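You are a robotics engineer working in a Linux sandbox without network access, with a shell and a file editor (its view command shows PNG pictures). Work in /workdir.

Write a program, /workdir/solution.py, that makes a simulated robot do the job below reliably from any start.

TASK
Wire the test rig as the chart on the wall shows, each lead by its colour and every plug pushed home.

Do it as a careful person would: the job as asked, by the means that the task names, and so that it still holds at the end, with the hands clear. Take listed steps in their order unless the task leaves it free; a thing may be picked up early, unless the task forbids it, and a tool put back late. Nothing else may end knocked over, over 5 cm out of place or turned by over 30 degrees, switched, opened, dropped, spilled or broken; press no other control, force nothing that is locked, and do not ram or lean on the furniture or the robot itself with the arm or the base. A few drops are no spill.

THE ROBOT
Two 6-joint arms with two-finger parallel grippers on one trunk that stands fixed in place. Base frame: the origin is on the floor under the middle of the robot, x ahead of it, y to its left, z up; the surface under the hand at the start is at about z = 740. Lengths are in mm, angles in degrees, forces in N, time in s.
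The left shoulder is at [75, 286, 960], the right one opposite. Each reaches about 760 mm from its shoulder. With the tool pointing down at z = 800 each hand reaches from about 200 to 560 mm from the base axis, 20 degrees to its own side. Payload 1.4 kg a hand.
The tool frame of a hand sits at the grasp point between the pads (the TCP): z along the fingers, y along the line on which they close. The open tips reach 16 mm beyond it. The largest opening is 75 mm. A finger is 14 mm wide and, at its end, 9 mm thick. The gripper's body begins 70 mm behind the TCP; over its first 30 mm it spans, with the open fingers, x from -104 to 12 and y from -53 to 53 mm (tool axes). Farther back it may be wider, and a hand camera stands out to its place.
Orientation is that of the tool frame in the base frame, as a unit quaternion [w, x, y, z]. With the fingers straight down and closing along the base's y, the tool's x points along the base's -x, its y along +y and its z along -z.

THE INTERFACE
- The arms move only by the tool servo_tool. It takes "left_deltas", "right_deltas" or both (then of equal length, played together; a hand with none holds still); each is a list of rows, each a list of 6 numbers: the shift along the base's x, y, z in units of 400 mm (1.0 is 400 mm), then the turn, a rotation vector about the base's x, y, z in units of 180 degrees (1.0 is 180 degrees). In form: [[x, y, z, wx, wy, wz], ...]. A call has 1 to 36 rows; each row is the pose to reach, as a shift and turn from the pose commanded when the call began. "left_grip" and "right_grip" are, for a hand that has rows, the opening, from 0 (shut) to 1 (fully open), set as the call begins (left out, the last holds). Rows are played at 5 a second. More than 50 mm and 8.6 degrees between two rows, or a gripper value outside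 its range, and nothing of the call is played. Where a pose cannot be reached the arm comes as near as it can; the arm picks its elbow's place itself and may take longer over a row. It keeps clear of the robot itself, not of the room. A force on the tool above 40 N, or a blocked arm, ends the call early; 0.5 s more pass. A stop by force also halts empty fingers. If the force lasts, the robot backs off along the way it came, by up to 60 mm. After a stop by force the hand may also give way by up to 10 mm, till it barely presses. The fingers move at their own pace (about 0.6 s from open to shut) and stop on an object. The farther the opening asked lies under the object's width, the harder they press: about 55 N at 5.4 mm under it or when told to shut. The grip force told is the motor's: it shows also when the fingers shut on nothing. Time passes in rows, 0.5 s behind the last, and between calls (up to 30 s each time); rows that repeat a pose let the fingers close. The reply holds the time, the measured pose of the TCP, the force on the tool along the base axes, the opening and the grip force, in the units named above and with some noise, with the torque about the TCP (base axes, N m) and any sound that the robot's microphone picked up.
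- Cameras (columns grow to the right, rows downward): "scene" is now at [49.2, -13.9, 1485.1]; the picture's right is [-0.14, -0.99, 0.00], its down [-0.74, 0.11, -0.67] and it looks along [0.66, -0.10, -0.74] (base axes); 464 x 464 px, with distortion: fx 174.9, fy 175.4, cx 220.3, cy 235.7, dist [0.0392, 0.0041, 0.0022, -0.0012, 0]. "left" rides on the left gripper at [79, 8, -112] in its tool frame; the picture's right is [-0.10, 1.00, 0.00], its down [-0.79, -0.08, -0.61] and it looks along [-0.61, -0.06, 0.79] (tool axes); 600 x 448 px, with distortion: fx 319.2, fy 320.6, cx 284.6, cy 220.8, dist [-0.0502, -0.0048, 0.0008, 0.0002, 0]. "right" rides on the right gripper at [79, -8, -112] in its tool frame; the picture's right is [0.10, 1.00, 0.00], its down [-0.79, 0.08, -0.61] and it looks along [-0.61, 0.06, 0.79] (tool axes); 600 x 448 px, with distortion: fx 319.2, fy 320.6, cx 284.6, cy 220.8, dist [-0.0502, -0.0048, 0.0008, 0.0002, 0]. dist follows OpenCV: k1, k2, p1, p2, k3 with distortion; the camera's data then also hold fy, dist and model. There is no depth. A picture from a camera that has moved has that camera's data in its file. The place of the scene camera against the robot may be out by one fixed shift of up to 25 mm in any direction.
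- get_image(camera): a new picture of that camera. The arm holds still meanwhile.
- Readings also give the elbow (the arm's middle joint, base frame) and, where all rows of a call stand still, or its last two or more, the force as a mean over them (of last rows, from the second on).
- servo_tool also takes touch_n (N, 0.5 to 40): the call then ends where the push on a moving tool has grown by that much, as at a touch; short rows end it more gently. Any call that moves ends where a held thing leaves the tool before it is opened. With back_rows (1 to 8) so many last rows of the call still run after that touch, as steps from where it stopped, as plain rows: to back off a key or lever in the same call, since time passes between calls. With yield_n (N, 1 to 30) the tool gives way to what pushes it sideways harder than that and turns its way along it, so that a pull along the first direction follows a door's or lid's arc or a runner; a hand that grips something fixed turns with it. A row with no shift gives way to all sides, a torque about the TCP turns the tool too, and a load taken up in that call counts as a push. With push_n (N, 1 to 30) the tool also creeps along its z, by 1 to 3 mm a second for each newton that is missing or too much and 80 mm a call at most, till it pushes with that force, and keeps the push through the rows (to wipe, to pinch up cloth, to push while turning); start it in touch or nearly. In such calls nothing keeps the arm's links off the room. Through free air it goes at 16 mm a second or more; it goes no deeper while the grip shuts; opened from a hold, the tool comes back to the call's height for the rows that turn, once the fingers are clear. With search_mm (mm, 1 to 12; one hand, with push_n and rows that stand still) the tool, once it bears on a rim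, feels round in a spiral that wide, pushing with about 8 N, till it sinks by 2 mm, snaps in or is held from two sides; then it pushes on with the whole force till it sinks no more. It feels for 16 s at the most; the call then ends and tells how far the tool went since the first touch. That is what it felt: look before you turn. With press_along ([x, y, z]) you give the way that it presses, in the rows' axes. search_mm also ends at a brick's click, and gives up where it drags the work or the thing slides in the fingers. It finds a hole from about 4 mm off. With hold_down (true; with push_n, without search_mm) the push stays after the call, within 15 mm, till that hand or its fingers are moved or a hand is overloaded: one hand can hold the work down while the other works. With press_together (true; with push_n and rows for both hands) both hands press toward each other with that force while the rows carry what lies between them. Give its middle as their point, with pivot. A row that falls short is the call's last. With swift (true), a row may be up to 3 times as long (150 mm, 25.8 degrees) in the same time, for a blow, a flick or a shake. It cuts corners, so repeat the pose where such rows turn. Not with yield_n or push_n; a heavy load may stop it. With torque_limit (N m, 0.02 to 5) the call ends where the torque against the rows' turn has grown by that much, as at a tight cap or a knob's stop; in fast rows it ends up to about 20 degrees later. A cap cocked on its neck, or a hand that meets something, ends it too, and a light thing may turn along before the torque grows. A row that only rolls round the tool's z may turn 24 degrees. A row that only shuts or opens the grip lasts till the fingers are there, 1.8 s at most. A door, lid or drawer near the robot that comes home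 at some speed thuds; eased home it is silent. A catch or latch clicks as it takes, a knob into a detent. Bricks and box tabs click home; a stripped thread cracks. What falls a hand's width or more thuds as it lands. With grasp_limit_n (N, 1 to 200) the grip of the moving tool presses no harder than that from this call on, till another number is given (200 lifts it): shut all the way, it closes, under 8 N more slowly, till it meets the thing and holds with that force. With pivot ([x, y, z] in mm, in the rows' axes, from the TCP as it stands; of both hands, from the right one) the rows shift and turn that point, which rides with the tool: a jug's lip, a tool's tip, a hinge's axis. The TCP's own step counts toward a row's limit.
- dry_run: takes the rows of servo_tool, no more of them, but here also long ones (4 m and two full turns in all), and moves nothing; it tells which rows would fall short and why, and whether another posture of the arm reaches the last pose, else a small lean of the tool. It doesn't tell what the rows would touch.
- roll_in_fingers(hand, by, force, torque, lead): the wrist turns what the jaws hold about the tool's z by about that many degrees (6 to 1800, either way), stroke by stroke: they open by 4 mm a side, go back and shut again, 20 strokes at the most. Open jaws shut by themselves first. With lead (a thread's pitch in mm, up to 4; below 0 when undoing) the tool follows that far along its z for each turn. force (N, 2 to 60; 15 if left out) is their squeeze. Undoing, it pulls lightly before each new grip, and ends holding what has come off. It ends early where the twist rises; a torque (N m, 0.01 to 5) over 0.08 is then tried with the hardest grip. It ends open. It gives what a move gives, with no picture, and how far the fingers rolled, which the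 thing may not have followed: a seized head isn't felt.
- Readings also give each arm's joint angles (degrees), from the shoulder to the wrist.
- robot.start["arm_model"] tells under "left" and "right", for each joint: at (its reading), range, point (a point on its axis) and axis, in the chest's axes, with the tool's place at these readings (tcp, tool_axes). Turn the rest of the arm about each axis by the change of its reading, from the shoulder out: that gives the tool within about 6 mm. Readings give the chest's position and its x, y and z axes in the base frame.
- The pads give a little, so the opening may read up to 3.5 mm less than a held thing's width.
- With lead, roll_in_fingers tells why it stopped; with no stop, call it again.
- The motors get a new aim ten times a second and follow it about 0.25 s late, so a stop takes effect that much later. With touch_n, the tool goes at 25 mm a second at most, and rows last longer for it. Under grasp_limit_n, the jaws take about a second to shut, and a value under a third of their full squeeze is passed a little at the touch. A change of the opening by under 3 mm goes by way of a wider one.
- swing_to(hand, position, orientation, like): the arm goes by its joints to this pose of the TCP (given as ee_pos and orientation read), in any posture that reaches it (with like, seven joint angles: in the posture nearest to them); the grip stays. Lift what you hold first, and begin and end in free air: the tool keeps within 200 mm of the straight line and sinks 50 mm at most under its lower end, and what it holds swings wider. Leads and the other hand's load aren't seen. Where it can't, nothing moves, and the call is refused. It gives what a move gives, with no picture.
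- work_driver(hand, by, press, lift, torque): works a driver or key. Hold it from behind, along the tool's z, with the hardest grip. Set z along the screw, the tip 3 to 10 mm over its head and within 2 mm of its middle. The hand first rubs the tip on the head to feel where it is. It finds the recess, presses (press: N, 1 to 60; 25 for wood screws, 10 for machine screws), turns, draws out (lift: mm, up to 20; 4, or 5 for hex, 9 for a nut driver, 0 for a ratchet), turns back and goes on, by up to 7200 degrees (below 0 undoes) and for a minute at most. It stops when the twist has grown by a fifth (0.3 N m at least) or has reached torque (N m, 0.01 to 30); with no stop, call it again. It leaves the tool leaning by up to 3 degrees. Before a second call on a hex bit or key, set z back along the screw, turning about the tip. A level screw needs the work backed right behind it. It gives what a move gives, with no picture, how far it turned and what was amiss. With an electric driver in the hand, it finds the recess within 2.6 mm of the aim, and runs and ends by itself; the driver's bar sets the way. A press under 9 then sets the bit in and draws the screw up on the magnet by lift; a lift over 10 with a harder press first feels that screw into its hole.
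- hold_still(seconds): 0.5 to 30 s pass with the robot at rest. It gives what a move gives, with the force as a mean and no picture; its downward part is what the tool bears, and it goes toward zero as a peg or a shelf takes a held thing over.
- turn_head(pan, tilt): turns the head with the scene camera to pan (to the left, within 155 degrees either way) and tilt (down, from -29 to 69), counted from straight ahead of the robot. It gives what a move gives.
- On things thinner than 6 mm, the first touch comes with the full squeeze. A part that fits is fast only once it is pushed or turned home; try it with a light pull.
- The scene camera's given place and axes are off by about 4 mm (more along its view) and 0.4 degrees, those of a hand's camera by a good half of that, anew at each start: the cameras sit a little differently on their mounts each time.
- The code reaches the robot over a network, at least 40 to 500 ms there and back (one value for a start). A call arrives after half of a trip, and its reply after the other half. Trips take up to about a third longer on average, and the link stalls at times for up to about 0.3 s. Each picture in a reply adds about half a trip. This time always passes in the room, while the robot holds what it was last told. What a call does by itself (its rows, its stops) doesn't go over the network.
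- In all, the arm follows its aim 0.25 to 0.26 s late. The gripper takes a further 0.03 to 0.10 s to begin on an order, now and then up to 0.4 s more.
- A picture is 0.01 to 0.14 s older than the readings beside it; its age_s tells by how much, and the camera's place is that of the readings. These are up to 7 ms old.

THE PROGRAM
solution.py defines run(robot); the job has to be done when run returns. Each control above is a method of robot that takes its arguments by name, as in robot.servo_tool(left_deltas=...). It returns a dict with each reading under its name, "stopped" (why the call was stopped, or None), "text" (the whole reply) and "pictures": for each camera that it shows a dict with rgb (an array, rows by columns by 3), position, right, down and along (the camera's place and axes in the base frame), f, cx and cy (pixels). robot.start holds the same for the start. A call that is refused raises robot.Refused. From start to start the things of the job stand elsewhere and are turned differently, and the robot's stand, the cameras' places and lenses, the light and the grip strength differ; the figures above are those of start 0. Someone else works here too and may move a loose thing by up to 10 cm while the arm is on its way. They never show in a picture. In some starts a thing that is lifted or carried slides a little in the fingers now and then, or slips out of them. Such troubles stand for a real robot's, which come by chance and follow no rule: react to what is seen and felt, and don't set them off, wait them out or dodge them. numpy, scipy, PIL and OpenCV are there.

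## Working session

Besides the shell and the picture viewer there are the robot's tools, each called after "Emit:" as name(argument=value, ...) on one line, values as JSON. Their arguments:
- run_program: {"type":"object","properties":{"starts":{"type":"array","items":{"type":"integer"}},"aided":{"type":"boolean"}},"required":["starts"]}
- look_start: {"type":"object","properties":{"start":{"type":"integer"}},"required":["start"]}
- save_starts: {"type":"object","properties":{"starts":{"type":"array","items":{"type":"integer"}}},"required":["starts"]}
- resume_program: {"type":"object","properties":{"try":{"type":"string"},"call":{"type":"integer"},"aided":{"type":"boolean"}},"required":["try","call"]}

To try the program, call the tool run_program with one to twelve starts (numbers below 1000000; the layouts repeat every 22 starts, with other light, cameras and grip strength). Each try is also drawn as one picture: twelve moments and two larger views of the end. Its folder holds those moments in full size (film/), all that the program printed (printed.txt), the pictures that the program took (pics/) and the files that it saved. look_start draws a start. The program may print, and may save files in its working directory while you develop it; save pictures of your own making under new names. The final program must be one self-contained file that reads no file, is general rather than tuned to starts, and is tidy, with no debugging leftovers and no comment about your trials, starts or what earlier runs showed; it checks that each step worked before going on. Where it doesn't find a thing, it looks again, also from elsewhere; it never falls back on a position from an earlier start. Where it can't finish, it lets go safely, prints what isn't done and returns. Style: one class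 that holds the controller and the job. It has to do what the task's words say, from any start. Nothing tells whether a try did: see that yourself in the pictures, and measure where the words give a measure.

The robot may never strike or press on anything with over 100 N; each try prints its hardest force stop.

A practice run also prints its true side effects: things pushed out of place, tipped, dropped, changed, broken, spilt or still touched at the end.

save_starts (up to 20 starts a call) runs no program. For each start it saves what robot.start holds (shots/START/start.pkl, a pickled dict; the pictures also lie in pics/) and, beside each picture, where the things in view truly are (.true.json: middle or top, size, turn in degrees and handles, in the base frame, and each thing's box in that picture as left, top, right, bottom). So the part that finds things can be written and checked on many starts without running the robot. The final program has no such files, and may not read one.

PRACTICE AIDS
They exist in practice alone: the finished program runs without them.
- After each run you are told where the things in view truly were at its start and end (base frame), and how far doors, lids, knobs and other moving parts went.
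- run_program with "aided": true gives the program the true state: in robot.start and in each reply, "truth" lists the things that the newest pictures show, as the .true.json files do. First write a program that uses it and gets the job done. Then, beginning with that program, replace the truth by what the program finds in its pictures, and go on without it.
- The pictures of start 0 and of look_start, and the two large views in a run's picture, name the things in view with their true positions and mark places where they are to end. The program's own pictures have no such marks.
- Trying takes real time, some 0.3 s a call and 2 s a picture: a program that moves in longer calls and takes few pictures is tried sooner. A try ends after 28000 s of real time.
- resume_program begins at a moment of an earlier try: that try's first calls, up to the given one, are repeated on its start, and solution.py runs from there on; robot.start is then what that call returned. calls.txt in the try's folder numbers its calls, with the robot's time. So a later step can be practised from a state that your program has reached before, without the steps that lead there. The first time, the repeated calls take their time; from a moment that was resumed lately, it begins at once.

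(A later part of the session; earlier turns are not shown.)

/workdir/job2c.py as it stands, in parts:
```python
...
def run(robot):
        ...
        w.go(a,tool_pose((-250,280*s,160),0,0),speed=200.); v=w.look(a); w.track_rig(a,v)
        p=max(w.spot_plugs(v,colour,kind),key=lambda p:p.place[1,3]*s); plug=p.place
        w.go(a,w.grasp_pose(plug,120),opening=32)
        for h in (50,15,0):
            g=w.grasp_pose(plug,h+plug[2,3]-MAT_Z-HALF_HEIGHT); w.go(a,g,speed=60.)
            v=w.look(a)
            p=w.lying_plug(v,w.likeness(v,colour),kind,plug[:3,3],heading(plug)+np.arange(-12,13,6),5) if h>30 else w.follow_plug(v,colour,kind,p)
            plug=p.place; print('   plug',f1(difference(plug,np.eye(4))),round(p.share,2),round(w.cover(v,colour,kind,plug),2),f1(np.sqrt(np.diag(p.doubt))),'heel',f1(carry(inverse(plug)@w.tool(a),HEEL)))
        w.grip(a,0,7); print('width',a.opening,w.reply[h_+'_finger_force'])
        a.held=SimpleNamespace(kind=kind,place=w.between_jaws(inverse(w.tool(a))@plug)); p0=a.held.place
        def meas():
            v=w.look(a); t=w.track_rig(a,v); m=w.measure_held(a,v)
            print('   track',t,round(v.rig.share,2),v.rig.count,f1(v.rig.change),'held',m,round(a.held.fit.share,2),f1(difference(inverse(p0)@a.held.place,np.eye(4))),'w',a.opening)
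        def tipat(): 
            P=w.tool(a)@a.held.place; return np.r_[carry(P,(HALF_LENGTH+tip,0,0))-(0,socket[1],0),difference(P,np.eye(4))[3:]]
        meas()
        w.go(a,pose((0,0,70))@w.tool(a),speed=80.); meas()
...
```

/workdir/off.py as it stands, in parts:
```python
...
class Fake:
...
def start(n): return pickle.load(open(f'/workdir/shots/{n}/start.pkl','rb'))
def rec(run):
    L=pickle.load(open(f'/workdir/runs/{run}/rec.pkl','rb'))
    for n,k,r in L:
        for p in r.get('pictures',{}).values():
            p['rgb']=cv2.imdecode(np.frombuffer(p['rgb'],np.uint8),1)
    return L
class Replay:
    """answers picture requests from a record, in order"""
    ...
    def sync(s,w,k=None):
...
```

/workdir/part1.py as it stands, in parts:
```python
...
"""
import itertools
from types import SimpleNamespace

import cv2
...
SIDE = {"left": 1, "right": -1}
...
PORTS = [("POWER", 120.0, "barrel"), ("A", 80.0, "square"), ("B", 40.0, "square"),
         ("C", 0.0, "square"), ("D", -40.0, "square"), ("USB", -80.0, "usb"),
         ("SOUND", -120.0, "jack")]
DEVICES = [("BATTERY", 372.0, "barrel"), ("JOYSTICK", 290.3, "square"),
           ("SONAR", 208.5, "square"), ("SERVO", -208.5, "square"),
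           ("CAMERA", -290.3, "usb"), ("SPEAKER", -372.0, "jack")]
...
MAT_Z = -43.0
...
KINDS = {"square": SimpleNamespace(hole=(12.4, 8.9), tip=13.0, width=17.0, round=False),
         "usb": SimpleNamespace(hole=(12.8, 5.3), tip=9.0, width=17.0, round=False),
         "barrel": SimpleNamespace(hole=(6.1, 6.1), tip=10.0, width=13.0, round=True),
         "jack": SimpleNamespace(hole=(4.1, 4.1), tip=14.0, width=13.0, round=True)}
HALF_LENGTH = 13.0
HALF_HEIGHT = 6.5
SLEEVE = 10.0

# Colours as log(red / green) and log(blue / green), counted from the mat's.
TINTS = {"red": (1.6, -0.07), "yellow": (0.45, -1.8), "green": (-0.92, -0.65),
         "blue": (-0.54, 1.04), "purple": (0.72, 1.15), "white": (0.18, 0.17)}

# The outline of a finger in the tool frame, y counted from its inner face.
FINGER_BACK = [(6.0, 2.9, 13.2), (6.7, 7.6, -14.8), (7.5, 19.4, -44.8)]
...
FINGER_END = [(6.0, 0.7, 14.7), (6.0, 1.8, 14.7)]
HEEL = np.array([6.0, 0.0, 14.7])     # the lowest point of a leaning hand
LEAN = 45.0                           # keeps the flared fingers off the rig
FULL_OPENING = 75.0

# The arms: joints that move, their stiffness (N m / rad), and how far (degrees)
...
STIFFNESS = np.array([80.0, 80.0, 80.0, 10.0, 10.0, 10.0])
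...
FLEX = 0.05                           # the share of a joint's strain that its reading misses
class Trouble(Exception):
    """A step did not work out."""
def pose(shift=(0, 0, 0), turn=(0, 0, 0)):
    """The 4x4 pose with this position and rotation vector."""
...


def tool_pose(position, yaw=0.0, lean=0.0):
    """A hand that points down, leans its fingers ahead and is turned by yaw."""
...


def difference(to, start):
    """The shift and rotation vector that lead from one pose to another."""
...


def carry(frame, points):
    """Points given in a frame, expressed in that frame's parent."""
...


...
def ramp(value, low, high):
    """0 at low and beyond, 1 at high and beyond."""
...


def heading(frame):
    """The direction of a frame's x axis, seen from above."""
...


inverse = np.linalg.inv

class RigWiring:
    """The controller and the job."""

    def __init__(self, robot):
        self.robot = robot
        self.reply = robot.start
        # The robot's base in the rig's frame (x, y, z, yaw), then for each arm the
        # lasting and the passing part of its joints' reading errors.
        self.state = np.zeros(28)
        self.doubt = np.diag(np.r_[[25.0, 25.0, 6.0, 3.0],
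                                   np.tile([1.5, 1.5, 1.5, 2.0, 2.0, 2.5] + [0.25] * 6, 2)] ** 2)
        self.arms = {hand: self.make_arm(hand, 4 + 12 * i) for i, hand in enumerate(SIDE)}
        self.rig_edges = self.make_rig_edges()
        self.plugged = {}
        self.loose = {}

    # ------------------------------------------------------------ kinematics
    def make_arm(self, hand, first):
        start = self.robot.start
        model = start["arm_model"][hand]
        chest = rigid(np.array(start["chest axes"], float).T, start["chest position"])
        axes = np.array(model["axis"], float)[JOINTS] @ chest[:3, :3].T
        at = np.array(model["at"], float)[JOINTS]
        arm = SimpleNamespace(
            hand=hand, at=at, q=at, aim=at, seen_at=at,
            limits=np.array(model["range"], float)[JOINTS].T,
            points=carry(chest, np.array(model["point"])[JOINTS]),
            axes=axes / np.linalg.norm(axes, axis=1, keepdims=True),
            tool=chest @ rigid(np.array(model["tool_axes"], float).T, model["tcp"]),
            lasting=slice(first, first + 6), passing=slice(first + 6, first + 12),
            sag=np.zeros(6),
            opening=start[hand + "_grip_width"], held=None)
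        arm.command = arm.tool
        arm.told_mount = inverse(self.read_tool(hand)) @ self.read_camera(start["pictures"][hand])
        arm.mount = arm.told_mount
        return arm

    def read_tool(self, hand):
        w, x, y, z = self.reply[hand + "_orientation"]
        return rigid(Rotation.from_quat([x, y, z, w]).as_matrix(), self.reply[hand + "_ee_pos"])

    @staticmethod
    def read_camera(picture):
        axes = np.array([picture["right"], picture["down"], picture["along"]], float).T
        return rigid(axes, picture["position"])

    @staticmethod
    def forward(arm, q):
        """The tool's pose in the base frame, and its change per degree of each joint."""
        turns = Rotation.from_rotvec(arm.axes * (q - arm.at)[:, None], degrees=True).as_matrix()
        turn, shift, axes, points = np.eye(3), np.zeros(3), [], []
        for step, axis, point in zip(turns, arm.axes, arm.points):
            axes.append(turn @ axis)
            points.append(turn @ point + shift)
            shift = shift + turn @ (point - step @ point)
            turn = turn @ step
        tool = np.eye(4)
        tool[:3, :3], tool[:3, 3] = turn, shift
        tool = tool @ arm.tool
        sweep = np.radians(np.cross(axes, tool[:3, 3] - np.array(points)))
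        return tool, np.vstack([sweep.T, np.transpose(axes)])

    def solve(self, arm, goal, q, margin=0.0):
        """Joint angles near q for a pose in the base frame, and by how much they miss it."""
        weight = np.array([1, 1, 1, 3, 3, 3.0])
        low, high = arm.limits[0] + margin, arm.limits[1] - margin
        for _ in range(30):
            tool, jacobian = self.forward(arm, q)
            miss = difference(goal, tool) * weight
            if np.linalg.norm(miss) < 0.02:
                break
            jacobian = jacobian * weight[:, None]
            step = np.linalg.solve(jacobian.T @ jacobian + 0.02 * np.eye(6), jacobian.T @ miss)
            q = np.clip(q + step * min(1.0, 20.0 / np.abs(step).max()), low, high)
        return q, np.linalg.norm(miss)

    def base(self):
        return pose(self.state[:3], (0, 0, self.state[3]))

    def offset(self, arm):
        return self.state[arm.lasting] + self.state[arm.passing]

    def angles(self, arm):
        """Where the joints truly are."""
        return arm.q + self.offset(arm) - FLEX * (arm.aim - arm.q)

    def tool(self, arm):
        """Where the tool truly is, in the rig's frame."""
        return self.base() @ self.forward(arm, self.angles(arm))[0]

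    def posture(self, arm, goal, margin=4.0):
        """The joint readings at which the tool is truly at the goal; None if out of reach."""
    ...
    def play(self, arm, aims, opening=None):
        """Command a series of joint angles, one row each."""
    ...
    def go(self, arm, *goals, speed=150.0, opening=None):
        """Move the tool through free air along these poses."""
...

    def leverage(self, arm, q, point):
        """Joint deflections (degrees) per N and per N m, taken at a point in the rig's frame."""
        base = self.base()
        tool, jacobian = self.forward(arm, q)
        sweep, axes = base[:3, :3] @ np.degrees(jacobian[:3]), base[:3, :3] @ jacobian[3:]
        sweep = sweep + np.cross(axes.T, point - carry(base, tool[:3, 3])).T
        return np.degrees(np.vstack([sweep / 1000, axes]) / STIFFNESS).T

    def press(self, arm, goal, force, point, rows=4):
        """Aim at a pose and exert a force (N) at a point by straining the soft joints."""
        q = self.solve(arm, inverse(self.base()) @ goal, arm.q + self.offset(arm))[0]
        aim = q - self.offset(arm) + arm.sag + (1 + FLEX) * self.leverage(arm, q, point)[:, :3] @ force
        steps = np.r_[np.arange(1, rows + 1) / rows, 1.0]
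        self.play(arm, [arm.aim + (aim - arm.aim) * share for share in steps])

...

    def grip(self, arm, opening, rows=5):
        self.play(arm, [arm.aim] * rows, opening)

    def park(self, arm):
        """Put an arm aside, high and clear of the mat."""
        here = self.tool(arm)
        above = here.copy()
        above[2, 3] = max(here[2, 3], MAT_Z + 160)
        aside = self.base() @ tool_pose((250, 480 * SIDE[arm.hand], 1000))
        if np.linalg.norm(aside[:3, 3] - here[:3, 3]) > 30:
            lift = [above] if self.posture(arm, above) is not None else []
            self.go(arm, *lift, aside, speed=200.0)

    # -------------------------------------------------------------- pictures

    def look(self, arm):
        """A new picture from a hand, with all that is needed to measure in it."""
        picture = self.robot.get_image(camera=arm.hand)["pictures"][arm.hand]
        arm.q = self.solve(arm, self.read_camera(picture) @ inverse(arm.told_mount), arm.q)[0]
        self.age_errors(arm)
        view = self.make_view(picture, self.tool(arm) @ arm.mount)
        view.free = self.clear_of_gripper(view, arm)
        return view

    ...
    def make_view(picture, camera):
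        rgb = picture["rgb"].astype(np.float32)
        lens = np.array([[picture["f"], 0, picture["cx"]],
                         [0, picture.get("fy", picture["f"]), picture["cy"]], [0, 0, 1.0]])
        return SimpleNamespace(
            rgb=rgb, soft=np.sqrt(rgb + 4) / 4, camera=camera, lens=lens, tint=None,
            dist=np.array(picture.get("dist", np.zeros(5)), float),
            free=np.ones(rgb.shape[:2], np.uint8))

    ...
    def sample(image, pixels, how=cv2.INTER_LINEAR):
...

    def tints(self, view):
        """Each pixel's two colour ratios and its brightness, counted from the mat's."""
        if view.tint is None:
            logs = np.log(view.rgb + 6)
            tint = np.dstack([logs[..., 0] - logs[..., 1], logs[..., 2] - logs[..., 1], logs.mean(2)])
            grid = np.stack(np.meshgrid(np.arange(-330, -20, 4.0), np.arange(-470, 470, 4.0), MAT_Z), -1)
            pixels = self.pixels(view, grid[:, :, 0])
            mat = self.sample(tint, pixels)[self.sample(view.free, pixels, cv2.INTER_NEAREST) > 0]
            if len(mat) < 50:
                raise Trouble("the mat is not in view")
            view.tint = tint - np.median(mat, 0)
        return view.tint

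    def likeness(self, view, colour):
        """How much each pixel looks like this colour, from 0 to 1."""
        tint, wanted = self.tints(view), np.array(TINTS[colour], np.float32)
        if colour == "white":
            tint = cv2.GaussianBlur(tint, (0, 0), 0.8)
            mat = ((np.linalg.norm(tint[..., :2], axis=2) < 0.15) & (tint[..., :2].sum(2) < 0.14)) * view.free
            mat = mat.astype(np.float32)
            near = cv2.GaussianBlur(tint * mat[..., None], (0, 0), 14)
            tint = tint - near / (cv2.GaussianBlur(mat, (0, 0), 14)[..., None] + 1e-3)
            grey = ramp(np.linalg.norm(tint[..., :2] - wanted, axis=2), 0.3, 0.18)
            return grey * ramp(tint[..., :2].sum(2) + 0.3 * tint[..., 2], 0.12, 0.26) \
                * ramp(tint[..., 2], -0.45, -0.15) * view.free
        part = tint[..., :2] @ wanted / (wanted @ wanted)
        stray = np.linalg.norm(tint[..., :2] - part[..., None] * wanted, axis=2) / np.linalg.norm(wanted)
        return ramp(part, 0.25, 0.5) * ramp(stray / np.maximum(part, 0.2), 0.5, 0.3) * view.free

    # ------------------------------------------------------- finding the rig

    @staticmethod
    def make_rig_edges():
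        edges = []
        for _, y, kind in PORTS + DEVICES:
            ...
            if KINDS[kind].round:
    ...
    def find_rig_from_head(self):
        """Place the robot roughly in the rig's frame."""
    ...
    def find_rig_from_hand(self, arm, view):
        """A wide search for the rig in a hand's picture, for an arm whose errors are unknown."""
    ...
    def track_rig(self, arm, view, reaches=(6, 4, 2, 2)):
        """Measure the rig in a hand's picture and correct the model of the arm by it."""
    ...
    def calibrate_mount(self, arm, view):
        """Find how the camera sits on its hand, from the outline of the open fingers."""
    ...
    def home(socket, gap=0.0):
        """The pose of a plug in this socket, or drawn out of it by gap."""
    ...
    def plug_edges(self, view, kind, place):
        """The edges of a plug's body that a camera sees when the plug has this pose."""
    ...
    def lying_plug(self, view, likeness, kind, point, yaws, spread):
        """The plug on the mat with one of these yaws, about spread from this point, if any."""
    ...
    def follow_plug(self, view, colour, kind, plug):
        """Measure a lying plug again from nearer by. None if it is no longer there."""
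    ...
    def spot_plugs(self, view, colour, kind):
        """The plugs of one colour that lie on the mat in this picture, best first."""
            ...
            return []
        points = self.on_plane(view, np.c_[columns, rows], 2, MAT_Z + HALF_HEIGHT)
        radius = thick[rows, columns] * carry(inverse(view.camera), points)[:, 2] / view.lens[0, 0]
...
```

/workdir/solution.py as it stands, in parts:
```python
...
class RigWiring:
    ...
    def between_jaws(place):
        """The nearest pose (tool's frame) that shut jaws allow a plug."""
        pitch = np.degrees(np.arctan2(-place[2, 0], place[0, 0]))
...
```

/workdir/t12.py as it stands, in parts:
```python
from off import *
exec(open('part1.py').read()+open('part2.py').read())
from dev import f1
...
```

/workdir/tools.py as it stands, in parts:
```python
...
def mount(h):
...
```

View /workdir/tmp/a.png

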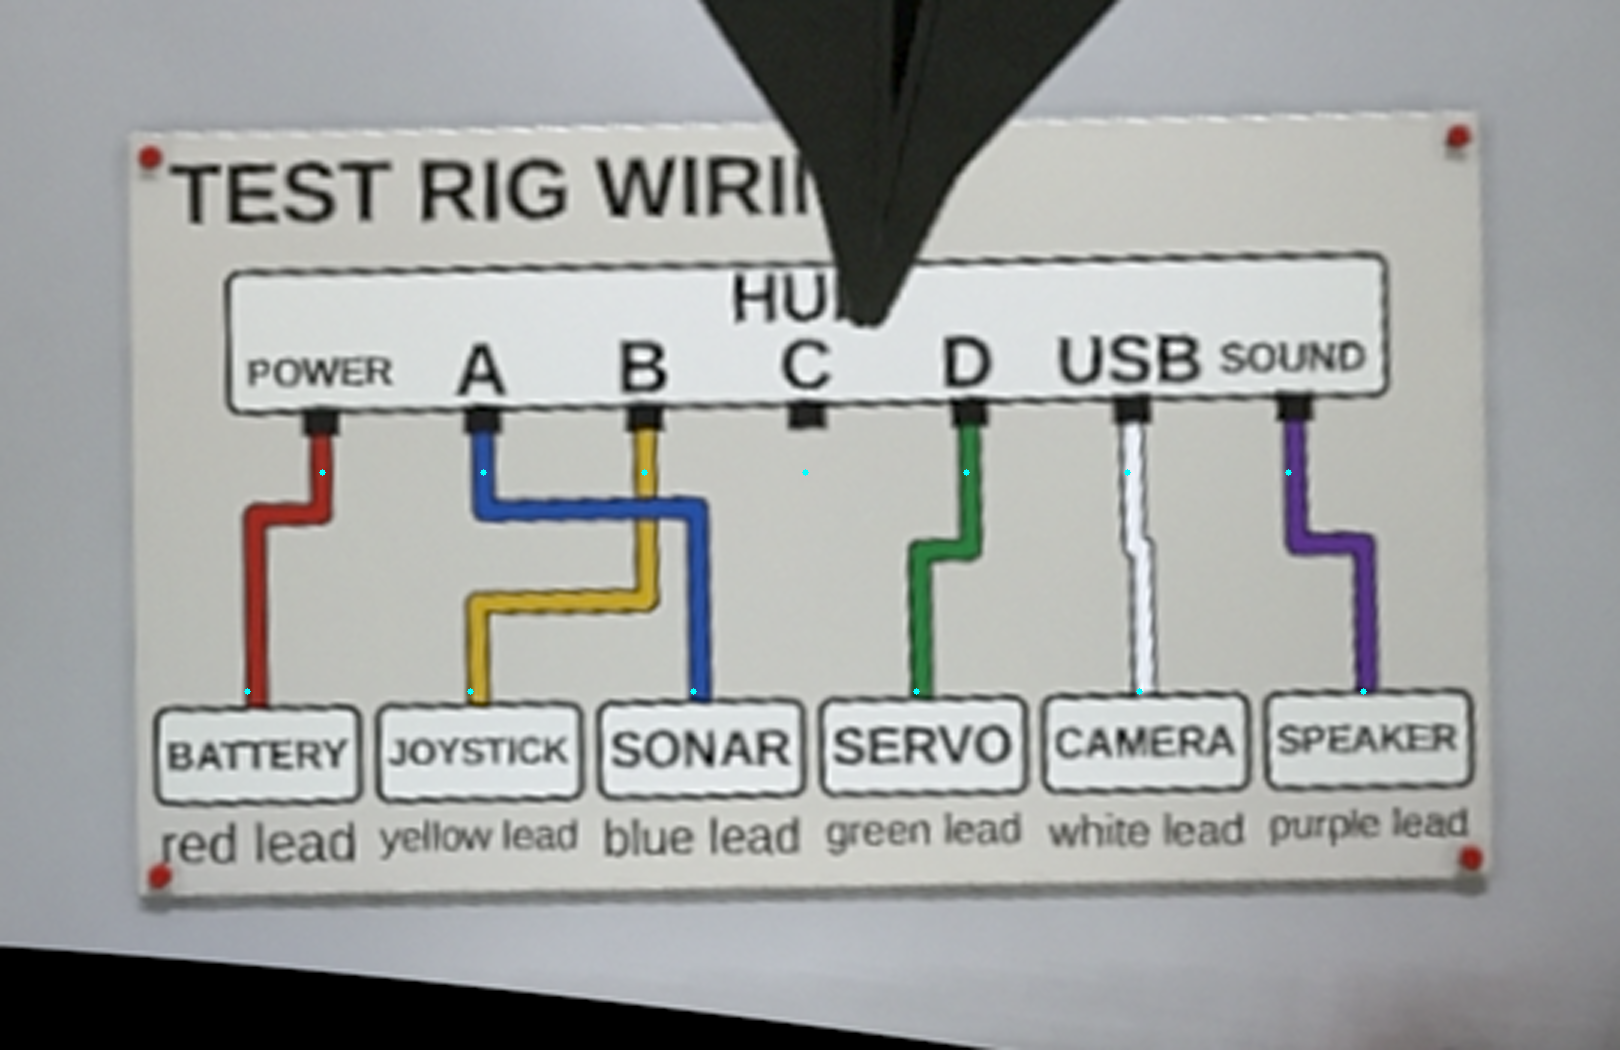

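```bash
cd /workdir && python - <<'EOF'
s=open('part1.py').read()

s=s.replace('''# The outline of a finger in the tool frame''','''# The chart on the wall: its middle, and from there (y, z) its pins and the ends of its lines.
CHART = np.array([85.0, 0.0, 230.0])
CHART_PINS = np.array([(218.3, 120.2), (-218.3, 120.2), (-218.3, -120.2), (218.3, -120.2)])
CHART_PORTS = [(162.3 - 54.1 * i, 16.0) for i in range(len(PORTS))]
CHART_DEVICES = [(185.3 - 74.1 * i, -57.0) for i in range(len(DEVICES))]

# The outline of a finger in the tool frame''')
s=s.replace('''HEEL = np.array([6.0, 0.0, 14.7])     # the lowest point of a leaning hand
LEAN = 45.0                           # keeps the flared fingers off the rig
FULL_OPENING = 75.0
''','''FINGERTIP = np.array([0.0, 0.0, 14.0])
FULL_OPENING = 75.0

# Cross-sections of a hand that is open for a plug: z, from x, to x, half width.
HAND_SHAPE = [(14, -6, 6, 17), (-12, -30, 7, 21), (-32, -51, 7, 28), (-52, -88, 8, 35),
              (-72, -100, 10, 37), (-92, -70, -14, 49), (-110, -70, -14, 49),
              (-112, -20, 98, 18), (-190, -35, 35, 35)]
STAND = (158.0, 858.0)                # the robot's stand reaches to this x and z of the base frame
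TRAVEL_Z = 60.0
''')
s=s.replace('''        self.plugged = {}
        self.loose = {}
''','''        self.hand_points = self.make_hand_points()
        self.busy = None          # the arm that is not parked
        self.leads = {}           # colour: its device and its port, as the chart shows
        self.loose = {}           # colour: its plugs as last seen on the mat
        self.plugged = {}         # socket: the colour of the plug in it
        self.seated = set()       # sockets whose plugs were seen to be home
''')
s=s.replace('''            sag=np.zeros(6),
            opening=''','''            sag=np.zeros(6), ready=False, opening=''')

# press: a series of forces
a=s.index("    def press(self"); b=s.index("    def grip(self")
s=s[:a]+'''    def press(self, arm, goal, point, *forces):
        """Aim at a pose and, row by row, exert these forces (N) at a point by straining the joints."""
        q = self.solve(arm, inverse(self.base()) @ goal, self.angles(arm))[0]
        leverage = (1 + FLEX) * self.leverage(arm, q, point)
        self.play(arm, [q - self.offset(arm) + arm.sag + leverage @ force for force in forces])

'''+s[b:]
a=s.index("    def leverage(self"); b=s.index("    def press(self")
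s=s[:a]+'''    def leverage(self, arm, q, point):
        """Joint deflections (degrees) per N at a point in the rig's frame."""
        base = self.base()
        tool, jacobian = self.forward(arm, q)
        sweep, axes = base[:3, :3] @ np.degrees(jacobian[:3]), base[:3, :3] @ jacobian[3:]
        sweep = sweep + np.cross(axes.T, point - carry(base, tool[:3, 3])).T
        return np.degrees(sweep / 1000 / STIFFNESS).T

'''+s[b:]
a=s.index("    def park(self"); b=s.index("    # -------------------------------------------------------------- pictures")
s=s[:a]+'''    @staticmethod
    def make_hand_points():
        rings = [np.array([(x, y, z) for x in np.linspace(low, high, 5) for y in (-half, 0, half)])
                 for z, low, high, half in HAND_SHAPE]
        between = [a + (b - a) * share for a, b in zip(rings, rings[1:6]) for share in (1 / 3, 2 / 3)]
        return np.vstack(rings + between)

    def has_room(self, arm, goal, margin=4.0):
        """Whether the arm reaches a pose with its hand clear of the rig and the robot's stand."""
        x, y, z = carry(goal, self.hand_points).T
        hits = (x > 72) | ((np.abs(y) < 425) & (((x > -14) & (z < -30)) | ((x > -3) & (z < 36))
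                                                | ((x > 8) & (z < 85))))
        for socket in self.plugged:
            hits |= (x > -42) & (np.abs(y - socket[1]) < 12) & (np.abs(z) < 12)
        q = None if hits.any() else self.posture(arm, goal, margin)
        if q is None:
            return False
        x, _, z = carry(self.forward(arm, q)[0], self.hand_points).T
        return not np.any((x < STAND[0]) & (z < STAND[1]))

    def raised(self, arm, place):
        """A pose above this one from which the hand can move about freely, as a list of one or none."""
        above = place.copy()
        above[0, 3], above[2, 3] = min(place[0, 3], -55.0), max(place[2, 3], TRAVEL_Z)
        useful = np.linalg.norm(above - place) > 10 and self.posture(arm, above) is not None
        return [above] if useful else []

    def travel(self, arm, goal, opening=None):
        """Move to a pose by way of the free space above the mat."""
        if self.busy not in (None, arm):
            self.park(self.busy)
        self.busy = arm
        self.go(arm, *self.raised(arm, self.tool(arm)), *self.raised(arm, goal), goal,
                speed=200.0, opening=opening)

    def park(self, arm):
        """Put an arm aside, high and clear of the mat."""
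        aside = self.base() @ tool_pose((250, 480 * SIDE[arm.hand], 1000))
        if np.linalg.norm(aside[:3, 3] - self.tool(arm)[:3, 3]) > 30:
            self.go(arm, *self.raised(arm, self.tool(arm)), aside, speed=250.0)
        self.busy = None

'''+s[b:]

# colours
s=s.replace('''            logs = np.log(view.rgb + 6)
            tint = np.dstack([logs[..., 0] - logs[..., 1], logs[..., 2] - logs[..., 1], logs.mean(2)])
''','''            tint = self.ratios(view.rgb)
''')
s=s.replace('''    def tints(self, view):
        """Each pixel's two colour ratios and its brightness, counted from the mat's."""
''','''    @staticmethod
    def ratios(rgb):
        """Each pixel's two colour ratios and its brightness, as logarithms."""
        red, green, blue = np.moveaxis(np.log(rgb + 6), -1, 0)
        return np.stack([red - green, blue - green, (red + green + blue) / 3], -1)

    @staticmethod
    def hue(tint, colour):
        """How much these tints look like a strong colour, from 0 to 1."""
        wanted = np.array(TINTS[colour], np.float32)
        part = tint[..., :2] @ wanted / (wanted @ wanted)
        stray = np.linalg.norm(tint[..., :2] - part[..., None] * wanted, axis=-1) / np.linalg.norm(wanted)
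        return ramp(part, 0.25, 0.5) * ramp(stray / np.maximum(part, 0.2), 0.5, 0.3)

    def tints(self, view):
        """The picture's colour ratios and brightness, counted from the mat's."""
''')
a=s.index("        tint, wanted = self.tints(view)"); b=s.index("    # ------------------------------------------------------- finding the rig")
s=s[:a]+'''        if colour != "white":
            return self.hue(self.tints(view), colour) * view.free
        tint = cv2.GaussianBlur(self.tints(view), (0, 0), 0.8)
        mat = ((np.linalg.norm(tint[..., :2], axis=2) < 0.15) & (tint[..., :2].sum(2) < 0.14)) * view.free
        mat = mat.astype(np.float32)
        near = cv2.GaussianBlur(tint * mat[..., None], (0, 0), 14)
        tint = tint - near / (cv2.GaussianBlur(mat, (0, 0), 14)[..., None] + 1e-3)
        grey = ramp(np.linalg.norm(tint[..., :2] - np.float32(TINTS[colour]), axis=2), 0.3, 0.18)
        return (grey * ramp(tint[..., :2].sum(2) + 0.3 * tint[..., 2], 0.12, 0.26)
                * ramp(tint[..., 2], -0.45, -0.15) * view.free)

'''+s[b:]
open('part1.py','w').write(s)
EOF
cat > part2.py <<'EOF'

    def overlook(self, arm, point):
        """Look down on a point of the mat."""
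        usual = np.clip((carry(inverse(self.base()), point)[0] - 330) / 10, -15, 15)
        for lean, height in itertools.product(usual + np.array([0, 12, -12, 24]), (290, 250, 340)):
            goal = tool_pose((0, 0, 0), 0, lean)
            eye = point + height * np.array([-np.tan(np.radians(lean + 20)), 0, 1])
            goal[:3, 3] = eye - goal[:3, :3] @ arm.mount[:3, 3]
            if self.has_room(arm, goal):
                self.travel(arm, goal, opening=0.0)
                view = self.look(arm)
                self.track_rig(arm, view)
                return view
        return None

    def survey_points(self, side):
        nearest = carry(self.base(), (215, 0, 0))[0]
        return [np.array([x, y * side, REST_Z]) for x, y in
                ((-100, 110), (-100, 330), (max(-255, nearest), 330), (max(-255, nearest), 110))]

    @staticmethod
    def merge(plugs):
        """One entry for each plug that was seen more than once, best first."""
        result = []
        for plug in sorted(plugs, key=lambda plug: -plug.score):
            if all(np.linalg.norm(plug.place[:3, 3] - other.place[:3, 3]) > 30 for other in result):
                result.append(plug)
        return result

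    def survey(self, arm):
        """Note the plugs that lie on this arm's side of the mat."""
        for point in self.survey_points(SIDE[arm.hand]):
            view = self.overlook(arm, point)
            for colour, (device, _) in self.leads.items() if view else ():
                found = self.loose.get(colour, []) + self.spot_plugs(view, colour, device[2])
                self.loose[colour] = self.merge(found)[:2]

    def find_plug(self, colour, socket):
        """Look for the loose plug that is meant for this socket, first where it was seen last."""
        mate, = set(self.leads[colour]) - {socket}
        count = 1 if mate in self.plugged else 2

        def choose(plugs):
            return max(plugs, key=lambda plug: plug.place[1, 3] * (socket[1] - mate[1]))

        points = self.survey_points(1) + self.survey_points(-1)
        known = self.loose.get(colour, [])[:count]
        expected = np.r_[choose(known).place[:2, 3] if known else (-150, socket[1]), REST_Z]
        if mate in self.plugged:
            anchor = np.array([-40, mate[1], REST_Z])
            expected = anchor + (expected - anchor) * min(1.0, LEAD_REACH / np.linalg.norm(expected - anchor))
        points.sort(key=lambda point: np.linalg.norm(point - expected))
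        found = []
        for point in [expected] + points:
            view = self.overlook(self.arm_near(point[1], socket), point)
            found = self.merge(found + (self.spot_plugs(view, colour, socket[2]) if view else []))[:count]
            sure = [plug for plug in found if plug.score > 0.75]
            self.note("seen", colour, f1(point[:2], 0), [(f1(p.place[:2, 3], 0), round(heading(p.place)), round(p.score, 2)) for p in found])  # dev
            near = [plug for plug in sure if np.linalg.norm(plug.place[:3, 3] - expected) < 120]
            if len(sure) == count:
                break
            if near and len(known) == count:
                found = near[:1] + [plug for plug in known if plug is not choose(known)]
                break
        if not found:
            raise Trouble("no loose %s plug was found" % colour)
        self.loose[colour] = found
        return choose(found)

    def arm_near(self, y, socket):
        """The arm on a socket's side, unless y lies well over on the other."""
        side = y if abs(y) > 180 else socket[1]
        return self.arms["left" if side > 0 else "right"]

    def crowding(self, view, colour, place):
        """How much of the mat around a plug with this pose is taken by other leads."""
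        grid = np.stack(np.meshgrid(np.arange(-40, 32, 1.5), np.arange(-28, 28.1, 1.5), -3.0), -1)[:, :, 0]
        pixels = self.pixels(view, carry(place, grid))
        if view.others is None:
            view.others = sum(self.likeness(view, other) for other in TINTS if other != colour)
            view.others = (np.minimum(view.others, 1) + 0.03 * (1 - view.free)).astype(np.float32)
        inside = self.sample(np.ones_like(view.others), pixels)
        return np.mean(self.sample(view.others, pixels) + 0.03 * (1 - inside))

    # ------------------------------------------------------------- the chart

    def read_chart(self, view):
        """The two sockets of each colour. Empty unless the whole chart reads clearly."""

        def wall(points):
            points = CHART + np.insert(points, 0, 0.0, axis=-1)
            return self.ratios(self.sample(view.rgb, self.pixels(view, points)))

        grid = np.dstack(np.meshgrid(np.arange(-300.0, 300), np.arange(-200.0, 200)))
        tint = wall(grid)
        red = self.hue(tint - np.median(tint[100:300, 100:500], (0, 1)), "red") > 0.5
        _, _, sizes, spots = cv2.connectedComponentsWithStats(red.astype(np.uint8))
        spots = spots[(sizes[:, 2:4].max(1) < 18) & (sizes[:, 4] > 8)] + grid[0, 0]
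        if len(spots) < 4:
            return {}
        pins = spots[np.linalg.norm(CHART_PINS[:, None] - spots, axis=2).argmin(1)]
        if np.ptp(pins - CHART_PINS, axis=0).max() > 30:
            return {}
        warp = cv2.getPerspectiveTransform(np.float32(CHART_PINS), np.float32(pins))
        patch = np.dstack(np.meshgrid(np.arange(-11.0, 12), np.arange(-3.0, 4)))

        def line_colour(point):
            across = wall(cv2.perspectiveTransform(patch + point, warp)).mean(0)
            across = (across - across[[0, 1, -2, -1]].mean(0))[6:-6]
            scores = {colour: self.hue(across, colour).sum() for colour in TINTS if colour != "white"}
            colour = max(scores, key=scores.get)
            if scores[colour] > 1:
                return colour
            return "white" if np.ptp(across[:, 2]) > 0.1 else None

        ports, devices = ([line_colour(point) for point in row] for row in (CHART_PORTS, CHART_DEVICES))
        self.note("chart", ports, devices)  # dev
        if any(ports.count(colour) != 1 or devices.count(colour) != 1 for colour in TINTS):
            return {}
        leads = {colour: (DEVICES[devices.index(colour)], PORTS[ports.index(colour)]) for colour in TINTS}
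        return leads if all(device[2] == port[2] for device, port in leads.values()) else {}

    def study_chart(self, arm):
        for position, lean in (((-230, 0, 300), 62), ((-250, 60 * SIDE[arm.hand], 300), 55),
                               ((-200, 0, 340), 52), ((-270, 0, 260), 68)):
            if not self.leads and self.has_room(arm, tool_pose(position, 0, lean)):
                self.travel(arm, tool_pose(position, 0, lean), opening=0.0)
                self.leads = self.read_chart(self.look(arm))

    # -------------------------------------------------------------- planning

    @staticmethod
    def hold(lean, yaw=0.0, roll=0.0, along=-6.3):
        """A hand's pose in the frame of a lying plug, with its fingertips just above the mat."""
        hand = pose(turn=(roll, 0, 0)) @ tool_pose((0, 0, 0), yaw, lean)
        tips = carry(hand, list(itertools.product((-6, 6), (-15, 15), (14.7,))))
        hand[:3, 3] = -carry(hand, FINGERTIP) + (along, 0, 0)
        hand[2, 3] = -4.5 - tips[:, 2].min()
        return hand

    def can_take(self, arm, goal, margin=7.0):
        return self.has_room(arm, goal, margin) and self.has_room(arm, pose((0, 0, 50)) @ goal, margin)

    def arms_for(self, socket):
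        return sorted(self.arms.values(), key=lambda arm: -SIDE[arm.hand] * socket[1])

    def plan_insertion(self, place, socket, margin=7.0):
        """An arm and a hold for taking a lying plug straight into its socket, if there is one.

        The fingers flare, so the hand has to lean back to get a plug home.
        """
        for arm in self.arms_for(socket):
            for lean, yaw in ((45, 0), (40, 0), (45, 10), (45, -10), (40, 10), (40, -10), (35, 0),
                              (35, 10), (35, -10)):
                hold = self.hold(lean, yaw)
                if arm.ready and self.can_take(arm, place @ hold, margin) and all(
                        self.posture(arm, self.home(socket, gap) @ self.hold(lean), 7.0) is not None
                        for gap in (0, 45)):
                    return arm, hold
        return None

    def plan_turn(self, place, colour, socket):
        """Arms and holds for taking a plug from above, most natural first."""
        toward_robot = np.sign(np.sin(np.radians(heading(place) - self.state[3])))
        options = sorted(
            itertools.product((15, 0, -15, 30), (0, 12, -12, 24, -24), (0, 10, 20), (0, 180), (0, 1)),
            key=lambda o: abs(o[0] - 12) / 15 + abs(o[1]) / 8 + o[2] / 5 + o[3] / 90 + 4 * o[4])
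        for lean, yaw, roll, flip, other in options:
            arm = self.arms_for(socket)[other]
            hold = self.hold(lean, yaw + flip, roll * toward_robot, -2.0)
            if arm.ready and self.can_take(arm, place @ hold):
                yield arm, hold, self.hold(lean, flip, 0.0, -2.0)

    def resting_places(self, colour, socket, view=None):
        """Poses in front of a socket in which a plug may be laid down, best first."""
        mate, = set(self.leads[colour]) - {socket}
        side = np.sign(socket[1] - mate[1])
        options = []
        for x, shift, yaw in itertools.product((-90, -120, -150, -185, -220), (-90, -60, -30, 0, 30),
                                               (40, 20, 60, 0)):
            place = pose((x, socket[1] + side * shift, REST_Z), (0, 0, side * yaw))
            slack = LEAD_REACH - np.linalg.norm(place[:2, 3] - (-40, mate[1]))
            if mate not in self.plugged or slack > 30:
                cost = abs(x + 115) / 100 + abs(shift + 20) / 100 + abs(yaw - 35) / 40
                options.append((cost + (40 * self.crowding(view, colour, place) if view else 0), place))
        return [place for _, place in sorted(options, key=lambda option: option[0])]

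    # -------------------------------------------------------------- handling

    @staticmethod
    def between_jaws(place):
        """The nearest pose (tool's frame) that shut jaws allow a plug."""
        flipped = place[1, 1] < 0
        pitch = np.degrees(np.arctan2(-place[2, 0], place[0, 0]))
        return pose(place[:3, 3] * (1, 0, 1), (0, pitch, 0)) @ pose(turn=(180 * flipped, 0, 0))

    def reach_for(self, arm, place, hold, height):
        """The hand's pose this high above a plug, turned a little if it has to be."""
        for yaw in (0, 4, -4, 8, -8):
            goal = pose((0, 0, height)) @ place @ pose(turn=(0, 0, yaw)) @ hold
            if self.posture(arm, goal) is not None:
                return goal
        raise Trouble("the plug is out of reach")

    def pick_up(self, arm, hold, plug, colour, kind):
        """Close in on a lying plug under the eye of the hand's camera, and grip it."""
        self.travel(arm, self.reach_for(arm, plug.place, hold, 50), opening=KINDS[kind].width + 13)
        view = self.look(arm)
        self.track_rig(arm, view)
        likeness, point = self.likeness(view, colour), np.r_[plug.place[:2, 3], REST_Z]
        yaws = heading(plug.place) + np.arange(-18, 19, 6)
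        plug = self.lying_plug(view, likeness, kind, point, yaws, 7.0)
        if plug is None:
            raise Trouble("the %s plug is not where it was seen" % colour)
        self.note("  hover", f1(plug.place[:3, 3]), round(heading(plug.place)), round(plug.score, 2), round(plug.share, 2))  # dev
        for height in (14, 0, 12, 0, 12, 0):
            self.go(arm, self.reach_for(arm, plug.place, hold, height), speed=60.0)
            view = self.look(arm)
            found = self.follow_plug(view, colour, kind, plug)
            if found is None and self.cover(view, colour, kind, plug.place) < 0.2:
                raise Trouble("the %s plug was lost from view" % colour)
            plug = found or plug
            miss = carry(inverse(plug.place) @ self.tool(arm), FINGERTIP) - carry(hold, FINGERTIP)
            self.note("  at", height, f1(plug.place[:3, 3]), round(heading(plug.place)), found and round(found.share, 2), "miss", f1(miss))  # dev
            if height == 0 and np.all(np.abs(miss) < (3.0, 5.0, 3.5)):
                break
        else:
            raise Trouble("the fingers did not get around the %s plug" % colour)
        self.shut_on(arm, plug.place, colour, kind)

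    def shut_on(self, arm, place, colour, kind):
        self.grip(arm, 0.0, 6)
        self.note("  width", arm.opening, self.reply[arm.hand + "_finger_force"])  # dev
        if not -4.0 < arm.opening - KINDS[kind].width < 0.5:
            raise Trouble("the fingers did not shut on the %s plug alone" % colour)
        arm.held = SimpleNamespace(colour=colour, kind=kind,
                                   place=self.between_jaws(inverse(self.tool(arm)) @ place))

    def let_go(self, arm):
        width = KINDS[arm.held.kind].width if arm.held else arm.opening
        arm.held = None
        self.grip(arm, min(width + 11, FULL_OPENING), 4)

    def measure_held(self, arm, view):
        """Find how the plug sits between the fingers; it may have slid."""
        held = arm.held
        if arm.opening < KINDS[held.kind].width - 6:
            raise Trouble("the %s plug slipped out" % held.colour)
        doubt = np.diag(np.array([1.0, 0.02, 1.5, 0.02, 3.0, 0.02]) ** 2)
        best = (0.0, None)
        for x, z, pitch in [(0, 0, 0)] + list(itertools.product((0, -5, 5), (0, -3, 3), (0, -10, 10))):
            place = inverse(arm.mount) @ held.place @ pose((x, 0, z), (0, pitch, 0))
            fit = self.fit(view, place, lambda p: self.plug_edges(view, held.kind, p), place,
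                           doubt, (5, 3, 2, 2), 0.7)
            score = fit.share - 0.015 * np.linalg.norm((x, z, pitch / 3))
            if score > best[0]:
                best = (score, arm.mount @ fit.place)
            if best[0] > 0.7:
                break
        self.note("  held", round(best[0], 2), f1(difference(inverse(held.place) @ best[1], np.eye(4))) if best[0] else None)  # dev
        if best[0] > 0.45:
            held.place = best[1]
        return best[0] > 0.45

    def lay_down(self, arm, place):
        """Put the held plug on the mat with this pose."""
        colour, goal = arm.held.colour, place @ inverse(arm.held.place)
        self.travel(arm, pose((0, 0, 20)) @ goal)
        self.go(arm, pose((0, 0, 1)) @ goal, speed=50.0)
        self.let_go(arm)
        self.loose[colour] = [SimpleNamespace(place=place, score=1.0)] + self.loose[colour]

    def turn_plug(self, plug, colour, socket):
        """Lay a plug in front of its socket, turned so that it can be taken for plugging in."""
        self.note("turning", colour)  # dev
        arm = self.arm_near(socket[1], socket)
        places = self.resting_places(colour, socket, self.overlook(arm, np.array([-150, socket[1], REST_Z])))
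        arm, hold, place = self.choose_turn(plug.place, places, colour, socket)
        self.note("  with", arm.hand, "hold", f1(difference(hold, tool_pose((0, 0, 0)))[3:], 0), "to", f1(place[:2, 3], 0), round(heading(place)))  # dev
        self.pick_up(arm, hold, plug, colour, socket[2])
        self.loose[colour] = [other for other in self.loose[colour] if other is not plug]
        self.lay_down(arm, place)

    def choose_turn(self, start, places, colour, socket):
        """The arm, hold and new place for a plug; where none is ideal, one that is a step on the way."""
        holds = list(itertools.islice(self.plan_turn(start, colour, socket), 12))
        halfway = [place @ pose(turn=(0, 0, np.sign(heading(start)) * 50)) for place in places[:10]]
        for place, ideal in [(place, True) for place in places[:40]] + [(place, False) for place in halfway]:
            for arm, hold, aligned in holds:
                if self.can_take(arm, place @ aligned, 9.0):
                    if not ideal or self.plan_insertion(place, socket, 15.0):
                        return arm, hold, place
                    break
        raise Trouble("the %s plug is out of reach" % colour)

    # ----------------------------------------------------------- plugging in

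    def tip(self, arm, socket):
        """Where the held plug's tip is, counted from the mouth of a socket."""
        place = self.tool(arm) @ arm.held.place
        return carry(place, (HALF_LENGTH + KINDS[socket[2]].tip, 0, 0)) - (0, socket[1], 0)

    def aim(self, arm, socket, depth, aside=(0, 0)):
        """The hand's pose that puts the held plug's tip this deep into a socket."""
        return pose((0, *aside)) @ self.home(socket, KINDS[socket[2]].tip - depth) @ inverse(arm.held.place)

    def take_aim(self, arm):
        """Measure both the rig and the held plug in one picture."""
        view = self.look(arm)
        if not (self.track_rig(arm, view) or self.track_rig(arm, view, (14, 9, 6, 4, 2, 2))):
            raise Trouble("the rig was lost from view")
        self.note("  rig", round(view.rig.share, 2), view.rig.count, f1(view.rig.change))  # dev
        return self.measure_held(arm, view)

    def push(self, arm, socket, aside, *forces):
        depth = min(self.tip(arm, socket)[0], KINDS[socket[2]].tip) + 1
        self.press(arm, self.aim(arm, socket, depth, aside), np.array([0, socket[1], 0]), *forces)
        self.note("  push", f1(np.max(forces, 0)), f1(self.tip(arm, socket)), self.truth(arm.held.colour, socket))  # dev

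    def feel_for_socket(self, arm, socket, aside):
        """Slide the tip over the face to a spot and try it there. True if the tip went in."""
        force = np.array([3.0, 0.0, 0.0])
        for _ in range(5):
            miss = aside - self.tip(arm, socket)[1:]
            force[1:] = np.clip(force[1:] + 0.5 * miss, -3.5, 3.5)
            self.push(arm, socket, aside, force, force)
            if np.linalg.norm(aside - self.tip(arm, socket)[1:]) < 1.2:
                break
        touch = self.tip(arm, socket)[0]
        self.push(arm, socket, aside, *np.linspace(force, (10, 0, 0), 4), (10, 0, 0), (10, 0, 0))
        depth = self.tip(arm, socket)[0]
        return depth > 6.0 or (depth > 3.0 and depth - touch > 2.0)

    def push_home(self, arm, socket, force=22.0):
        self.plugged[socket] = arm.held.colour
        strength = np.r_[np.linspace(10, force, 8), force, force, np.linspace(force, 0, 6)]
        try:
            self.push(arm, socket, (0, 0), *np.outer(strength, (1, 0, 0)))
        except Trouble as trouble:
            print("While pushing:", trouble)
        self.let_go(arm)
        self.go(arm, pose((-12, 0, 32)) @ self.tool(arm), speed=80.0)

    def insert(self, arm, socket):
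        """Bring the held plug to its socket and push it home."""
        self.travel(arm, self.aim(arm, socket, -30))
        self.take_aim(arm)
        for aside in np.array([(0, 0), (0, 0), (1.5, 0), (-1.5, 0), (0, 1.5), (0, -1.5), (2, 2), (-2, 2)]):
            self.go(arm, self.aim(arm, socket, -6, aside + (0, 0.7)), speed=50.0)
            if not self.take_aim(arm):
                raise Trouble("the %s plug does not sit right in the fingers" % arm.held.colour)
            self.note("  before", f1(self.tip(arm, socket)))  # dev
            self.go(arm, self.aim(arm, socket, 3, aside + (0, 0.7)), speed=25.0)
            self.note("  touch", f1(self.tip(arm, socket)), self.truth(arm.held.colour, socket))  # dev
            if self.feel_for_socket(arm, socket, aside):
                self.push_home(arm, socket)
                return
            self.push(arm, socket, aside, *np.linspace((8, 0, 0), (0, 0, 0), 4))
            self.go(arm, self.aim(arm, socket, -16), speed=40.0)
        raise Trouble("the %s plug did not go into %s" % (arm.held.colour, socket[0]))

    def gap(self, view, socket):
        """How far the plug in a socket stands out from home. None if there is no plug."""
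        doubt = np.diag(np.array([2.0, 0.3, 0.3, 0.5, 0.7, 0.7]) ** 2)
        fits = []
        for gap in (0, 2, 4, 7, 10):
            place = inverse(view.camera) @ self.home(socket, gap)
            fits.append(self.fit(view, place, lambda p: self.plug_edges(view, socket[2], p), place,
                                 doubt, (3, 2, 2), 0.7))
        best = max(fits, key=lambda fit: fit.share)
        place = view.camera @ best.place
        cover = self.cover(view, self.plugged[socket], socket[2], place)
        self.note("  gap", socket[0], [(round(-HALF_LENGTH - (view.camera @ f.place)[0, 3], 1), round(f.share, 2)) for f in fits], "cover", round(cover, 2), self.truth(self.plugged[socket], socket))  # dev
        return -HALF_LENGTH - place[0, 3] if best.share > 0.35 and cover > 0.25 else None

    def inspect(self, arm, socket):
        """Look at the plug in a socket, from more than one place if need be. Gives its gap."""
        for x, shift, z, lean in ((-50, 0, 60, 25), (-60, 35, 50, 30), (-60, -35, 50, 30)):
            goal = tool_pose((x, socket[1] + shift, z), 0, lean)
            if self.posture(arm, goal) is not None:
                self.travel(arm, goal, opening=50.0)
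                view = self.look(arm)
                gap = self.gap(view, socket) if self.track_rig(arm, view, (8, 6, 4, 2, 2)) else None
                if gap is not None:
                    return gap
        return None

    def push_again(self, arm, socket, gap):
        """Take hold of a plug that is in its socket but not home, and push."""
        place, hold = self.home(socket, gap), self.hold(48)
        self.travel(arm, pose((-10, 0, 28)) @ place @ hold, opening=KINDS[socket[2]].width + 13)
        self.track_rig(arm, self.look(arm))
        self.go(arm, place @ hold, speed=40.0)
        self.shut_on(arm, place, self.plugged[socket], socket[2])
        self.push(arm, socket, (0, 0), *np.linspace((0, 0, 0), (10, 0, 0), 4))
        self.push_home(arm, socket, 27.0)

    # --------------------------------------------------------------- the job

    def connect(self, colour, socket):
        """Get a plug of this colour home in this socket."""
        arm = self.arms_for(socket)[0]
        if socket not in self.plugged:
            for turns in itertools.count():
                plug = self.find_plug(colour, socket)
                plan = self.plan_insertion(plug.place, socket)
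                if plan:
                    break
                if turns == 3:
                    raise Trouble("the %s plug does not stay turned toward the rig" % colour)
                self.turn_plug(plug, colour, socket)
            arm, hold = plan
            self.note("taking", colour, arm.hand, f1(difference(hold, tool_pose((0, 0, 0)))[3:], 0))  # dev
            self.pick_up(arm, hold, plug, colour, socket[2])
            self.loose[colour] = [other for other in self.loose[colour] if other is not plug]
            self.insert(arm, socket)
        for pushes in itertools.count():
            gap = self.inspect(arm, socket)
            if gap is None:
                del self.plugged[socket]
                raise Trouble("there is no plug in %s" % socket[0])
            if gap < HOME_GAP:
                self.seated.add(socket)
                return
            if pushes == 2:
                raise Trouble("the plug in %s does not go home" % socket[0])
            self.push_again(arm, socket, gap)

    def recover(self):
        """Lay down what the working hand holds, and take the hand up."""
        arm = self.busy
        try:
            if arm and arm.held and arm.opening > 6:
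                place = self.tool(arm) @ arm.held.place
                if place[0, 3] > -50:
                    self.go(arm, pose((-25, 0, 0)) @ self.tool(arm), speed=40.0)
                self.lay_down(arm, pose((min(place[0, 3], -90), place[1, 3], REST_Z), (0, 0, heading(place))))
        except Trouble as trouble:
            print("While laying a plug down:", trouble)
        try:
            if arm:
                self.let_go(arm)
                self.go(arm, *self.raised(arm, self.tool(arm)) or [self.tool(arm)], speed=100.0)
        except Trouble as trouble:
            print("While taking the hand up:", trouble)

    def get_arm_ready(self, arm):
        """Measure a hand's camera against its fingers, and then the arm against the rig."""
        side = SIDE[arm.hand]
        for x, y, z, lean in ((-200, 170, 150, 0), (-180, 260, 120, 10), (-150, 100, 120, 10)):
            self.travel(arm, tool_pose((x, y * side, z), 0, lean), opening=FULL_OPENING)
            if self.calibrate_mount(arm, self.look(arm)):
                break
        for x, y, z, lean in ((-150, 40, 150, 40), (-120, 20, 110, 40), (-170, 70, 170, 45), (-110, 0, 90, 35)):
            self.travel(arm, tool_pose((x, y * side, z), 0, lean), opening=0.0)
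            if self.find_rig_from_hand(arm, self.look(arm)):
                arm.ready = True
                return
        raise Trouble("the %s hand's camera did not find the hub" % arm.hand)

    def get_ready(self):
        self.state[:4] = (-530, 80, -778, 0)
        for arm in self.arms.values():
            self.park(arm)
        self.find_rig_from_head()
        for arm in (self.arms["right"], self.arms["left"]):
            self.get_arm_ready(arm)
            self.study_chart(arm)
            self.survey(arm)
        if not self.leads:
            raise Trouble("the chart could not be read")
        self.note("base", f1(self.state[:4]), {c: [(f1(p.place[:2, 3], 0), round(heading(p.place)), round(p.score, 2)) for p in l] for c, l in self.loose.items()})  # dev

    def unfinished(self):
        return [(colour, socket) for colour, sockets in self.leads.items()
                for socket in sockets if socket not in self.seated]

    def wire(self):
        """Side by side, the leads nearest to the rig first. What fails is tried again later."""
        nearness = {colour: np.mean([plug.place[0, 3] for plug in self.loose.get(colour, [])] or [-400])
                    for colour in self.leads}
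        while True:
            due = [(self.failures[socket] // 2, -np.sign(self.leads[colour][0][1]), -nearness[colour],
                    socket in PORTS, colour, socket) for colour, socket in self.unfinished()
                   if self.failures[socket] < MOST_TRIES]
            if not due:
                return
            colour, socket = min(due)[-2:]
            self.mark(colour, socket)  # dev
            try:
                self.connect(colour, socket)
            except Trouble as trouble:
                print("%s plug for %s: %s" % (colour, socket[0], trouble))
                self.failures[socket] += 1
                self.recover()

    def check_all(self):
        """Look at all plugs once more, since a later lead may have tugged at an earlier one."""
        for y in (-330, -210, -80, 80, 210, 330):
            arm = self.arm_near(y, ("", y))
            self.travel(arm, tool_pose((-55, y, 70), 0, 25), opening=FULL_OPENING)
            view = self.look(arm)
            tracked = self.track_rig(arm, view, (8, 6, 4, 2, 2))
            for socket in [socket for socket in self.seated if abs(socket[1] - y) < 50]:
                gap = self.gap(view, socket) if tracked else None
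                if gap is None or gap > HOME_GAP:
                    self.seated.discard(socket)

    def run(self):
        try:
            self.get_ready()
            self.wire()
            self.check_all()
            self.wire()
        except Trouble as trouble:
            print("Stopped:", trouble)
            self.recover()
        if self.busy:
            self.park(self.busy)
        for colour, socket in self.unfinished():
            print("Not done: the %s plug is not home in %s" % (colour, socket[0]))
        if self.leads and not self.unfinished():
            print("All plugs are home.")
EOF
python - <<'EOF'
s=open('/workdir/part1.py').read()
s=s.replace("import itertools\n","import itertools\nfrom collections import Counter\n")
s=s.replace("SLEEVE = 10.0\n","""SLEEVE = 10.0
REST_Z = MAT_Z + HALF_HEIGHT          # the middle of a lying plug
LEAD_REACH = 340.0                    # about as far as a loose plug lies from its mate
HOME_GAP = 2.0                        # a plug that stands out less is past its catch
MOST_TRIES = 8                        # for each socket
""")
s=s.replace("2, MAT_Z + HALF_HEIGHT)","2, REST_Z)")
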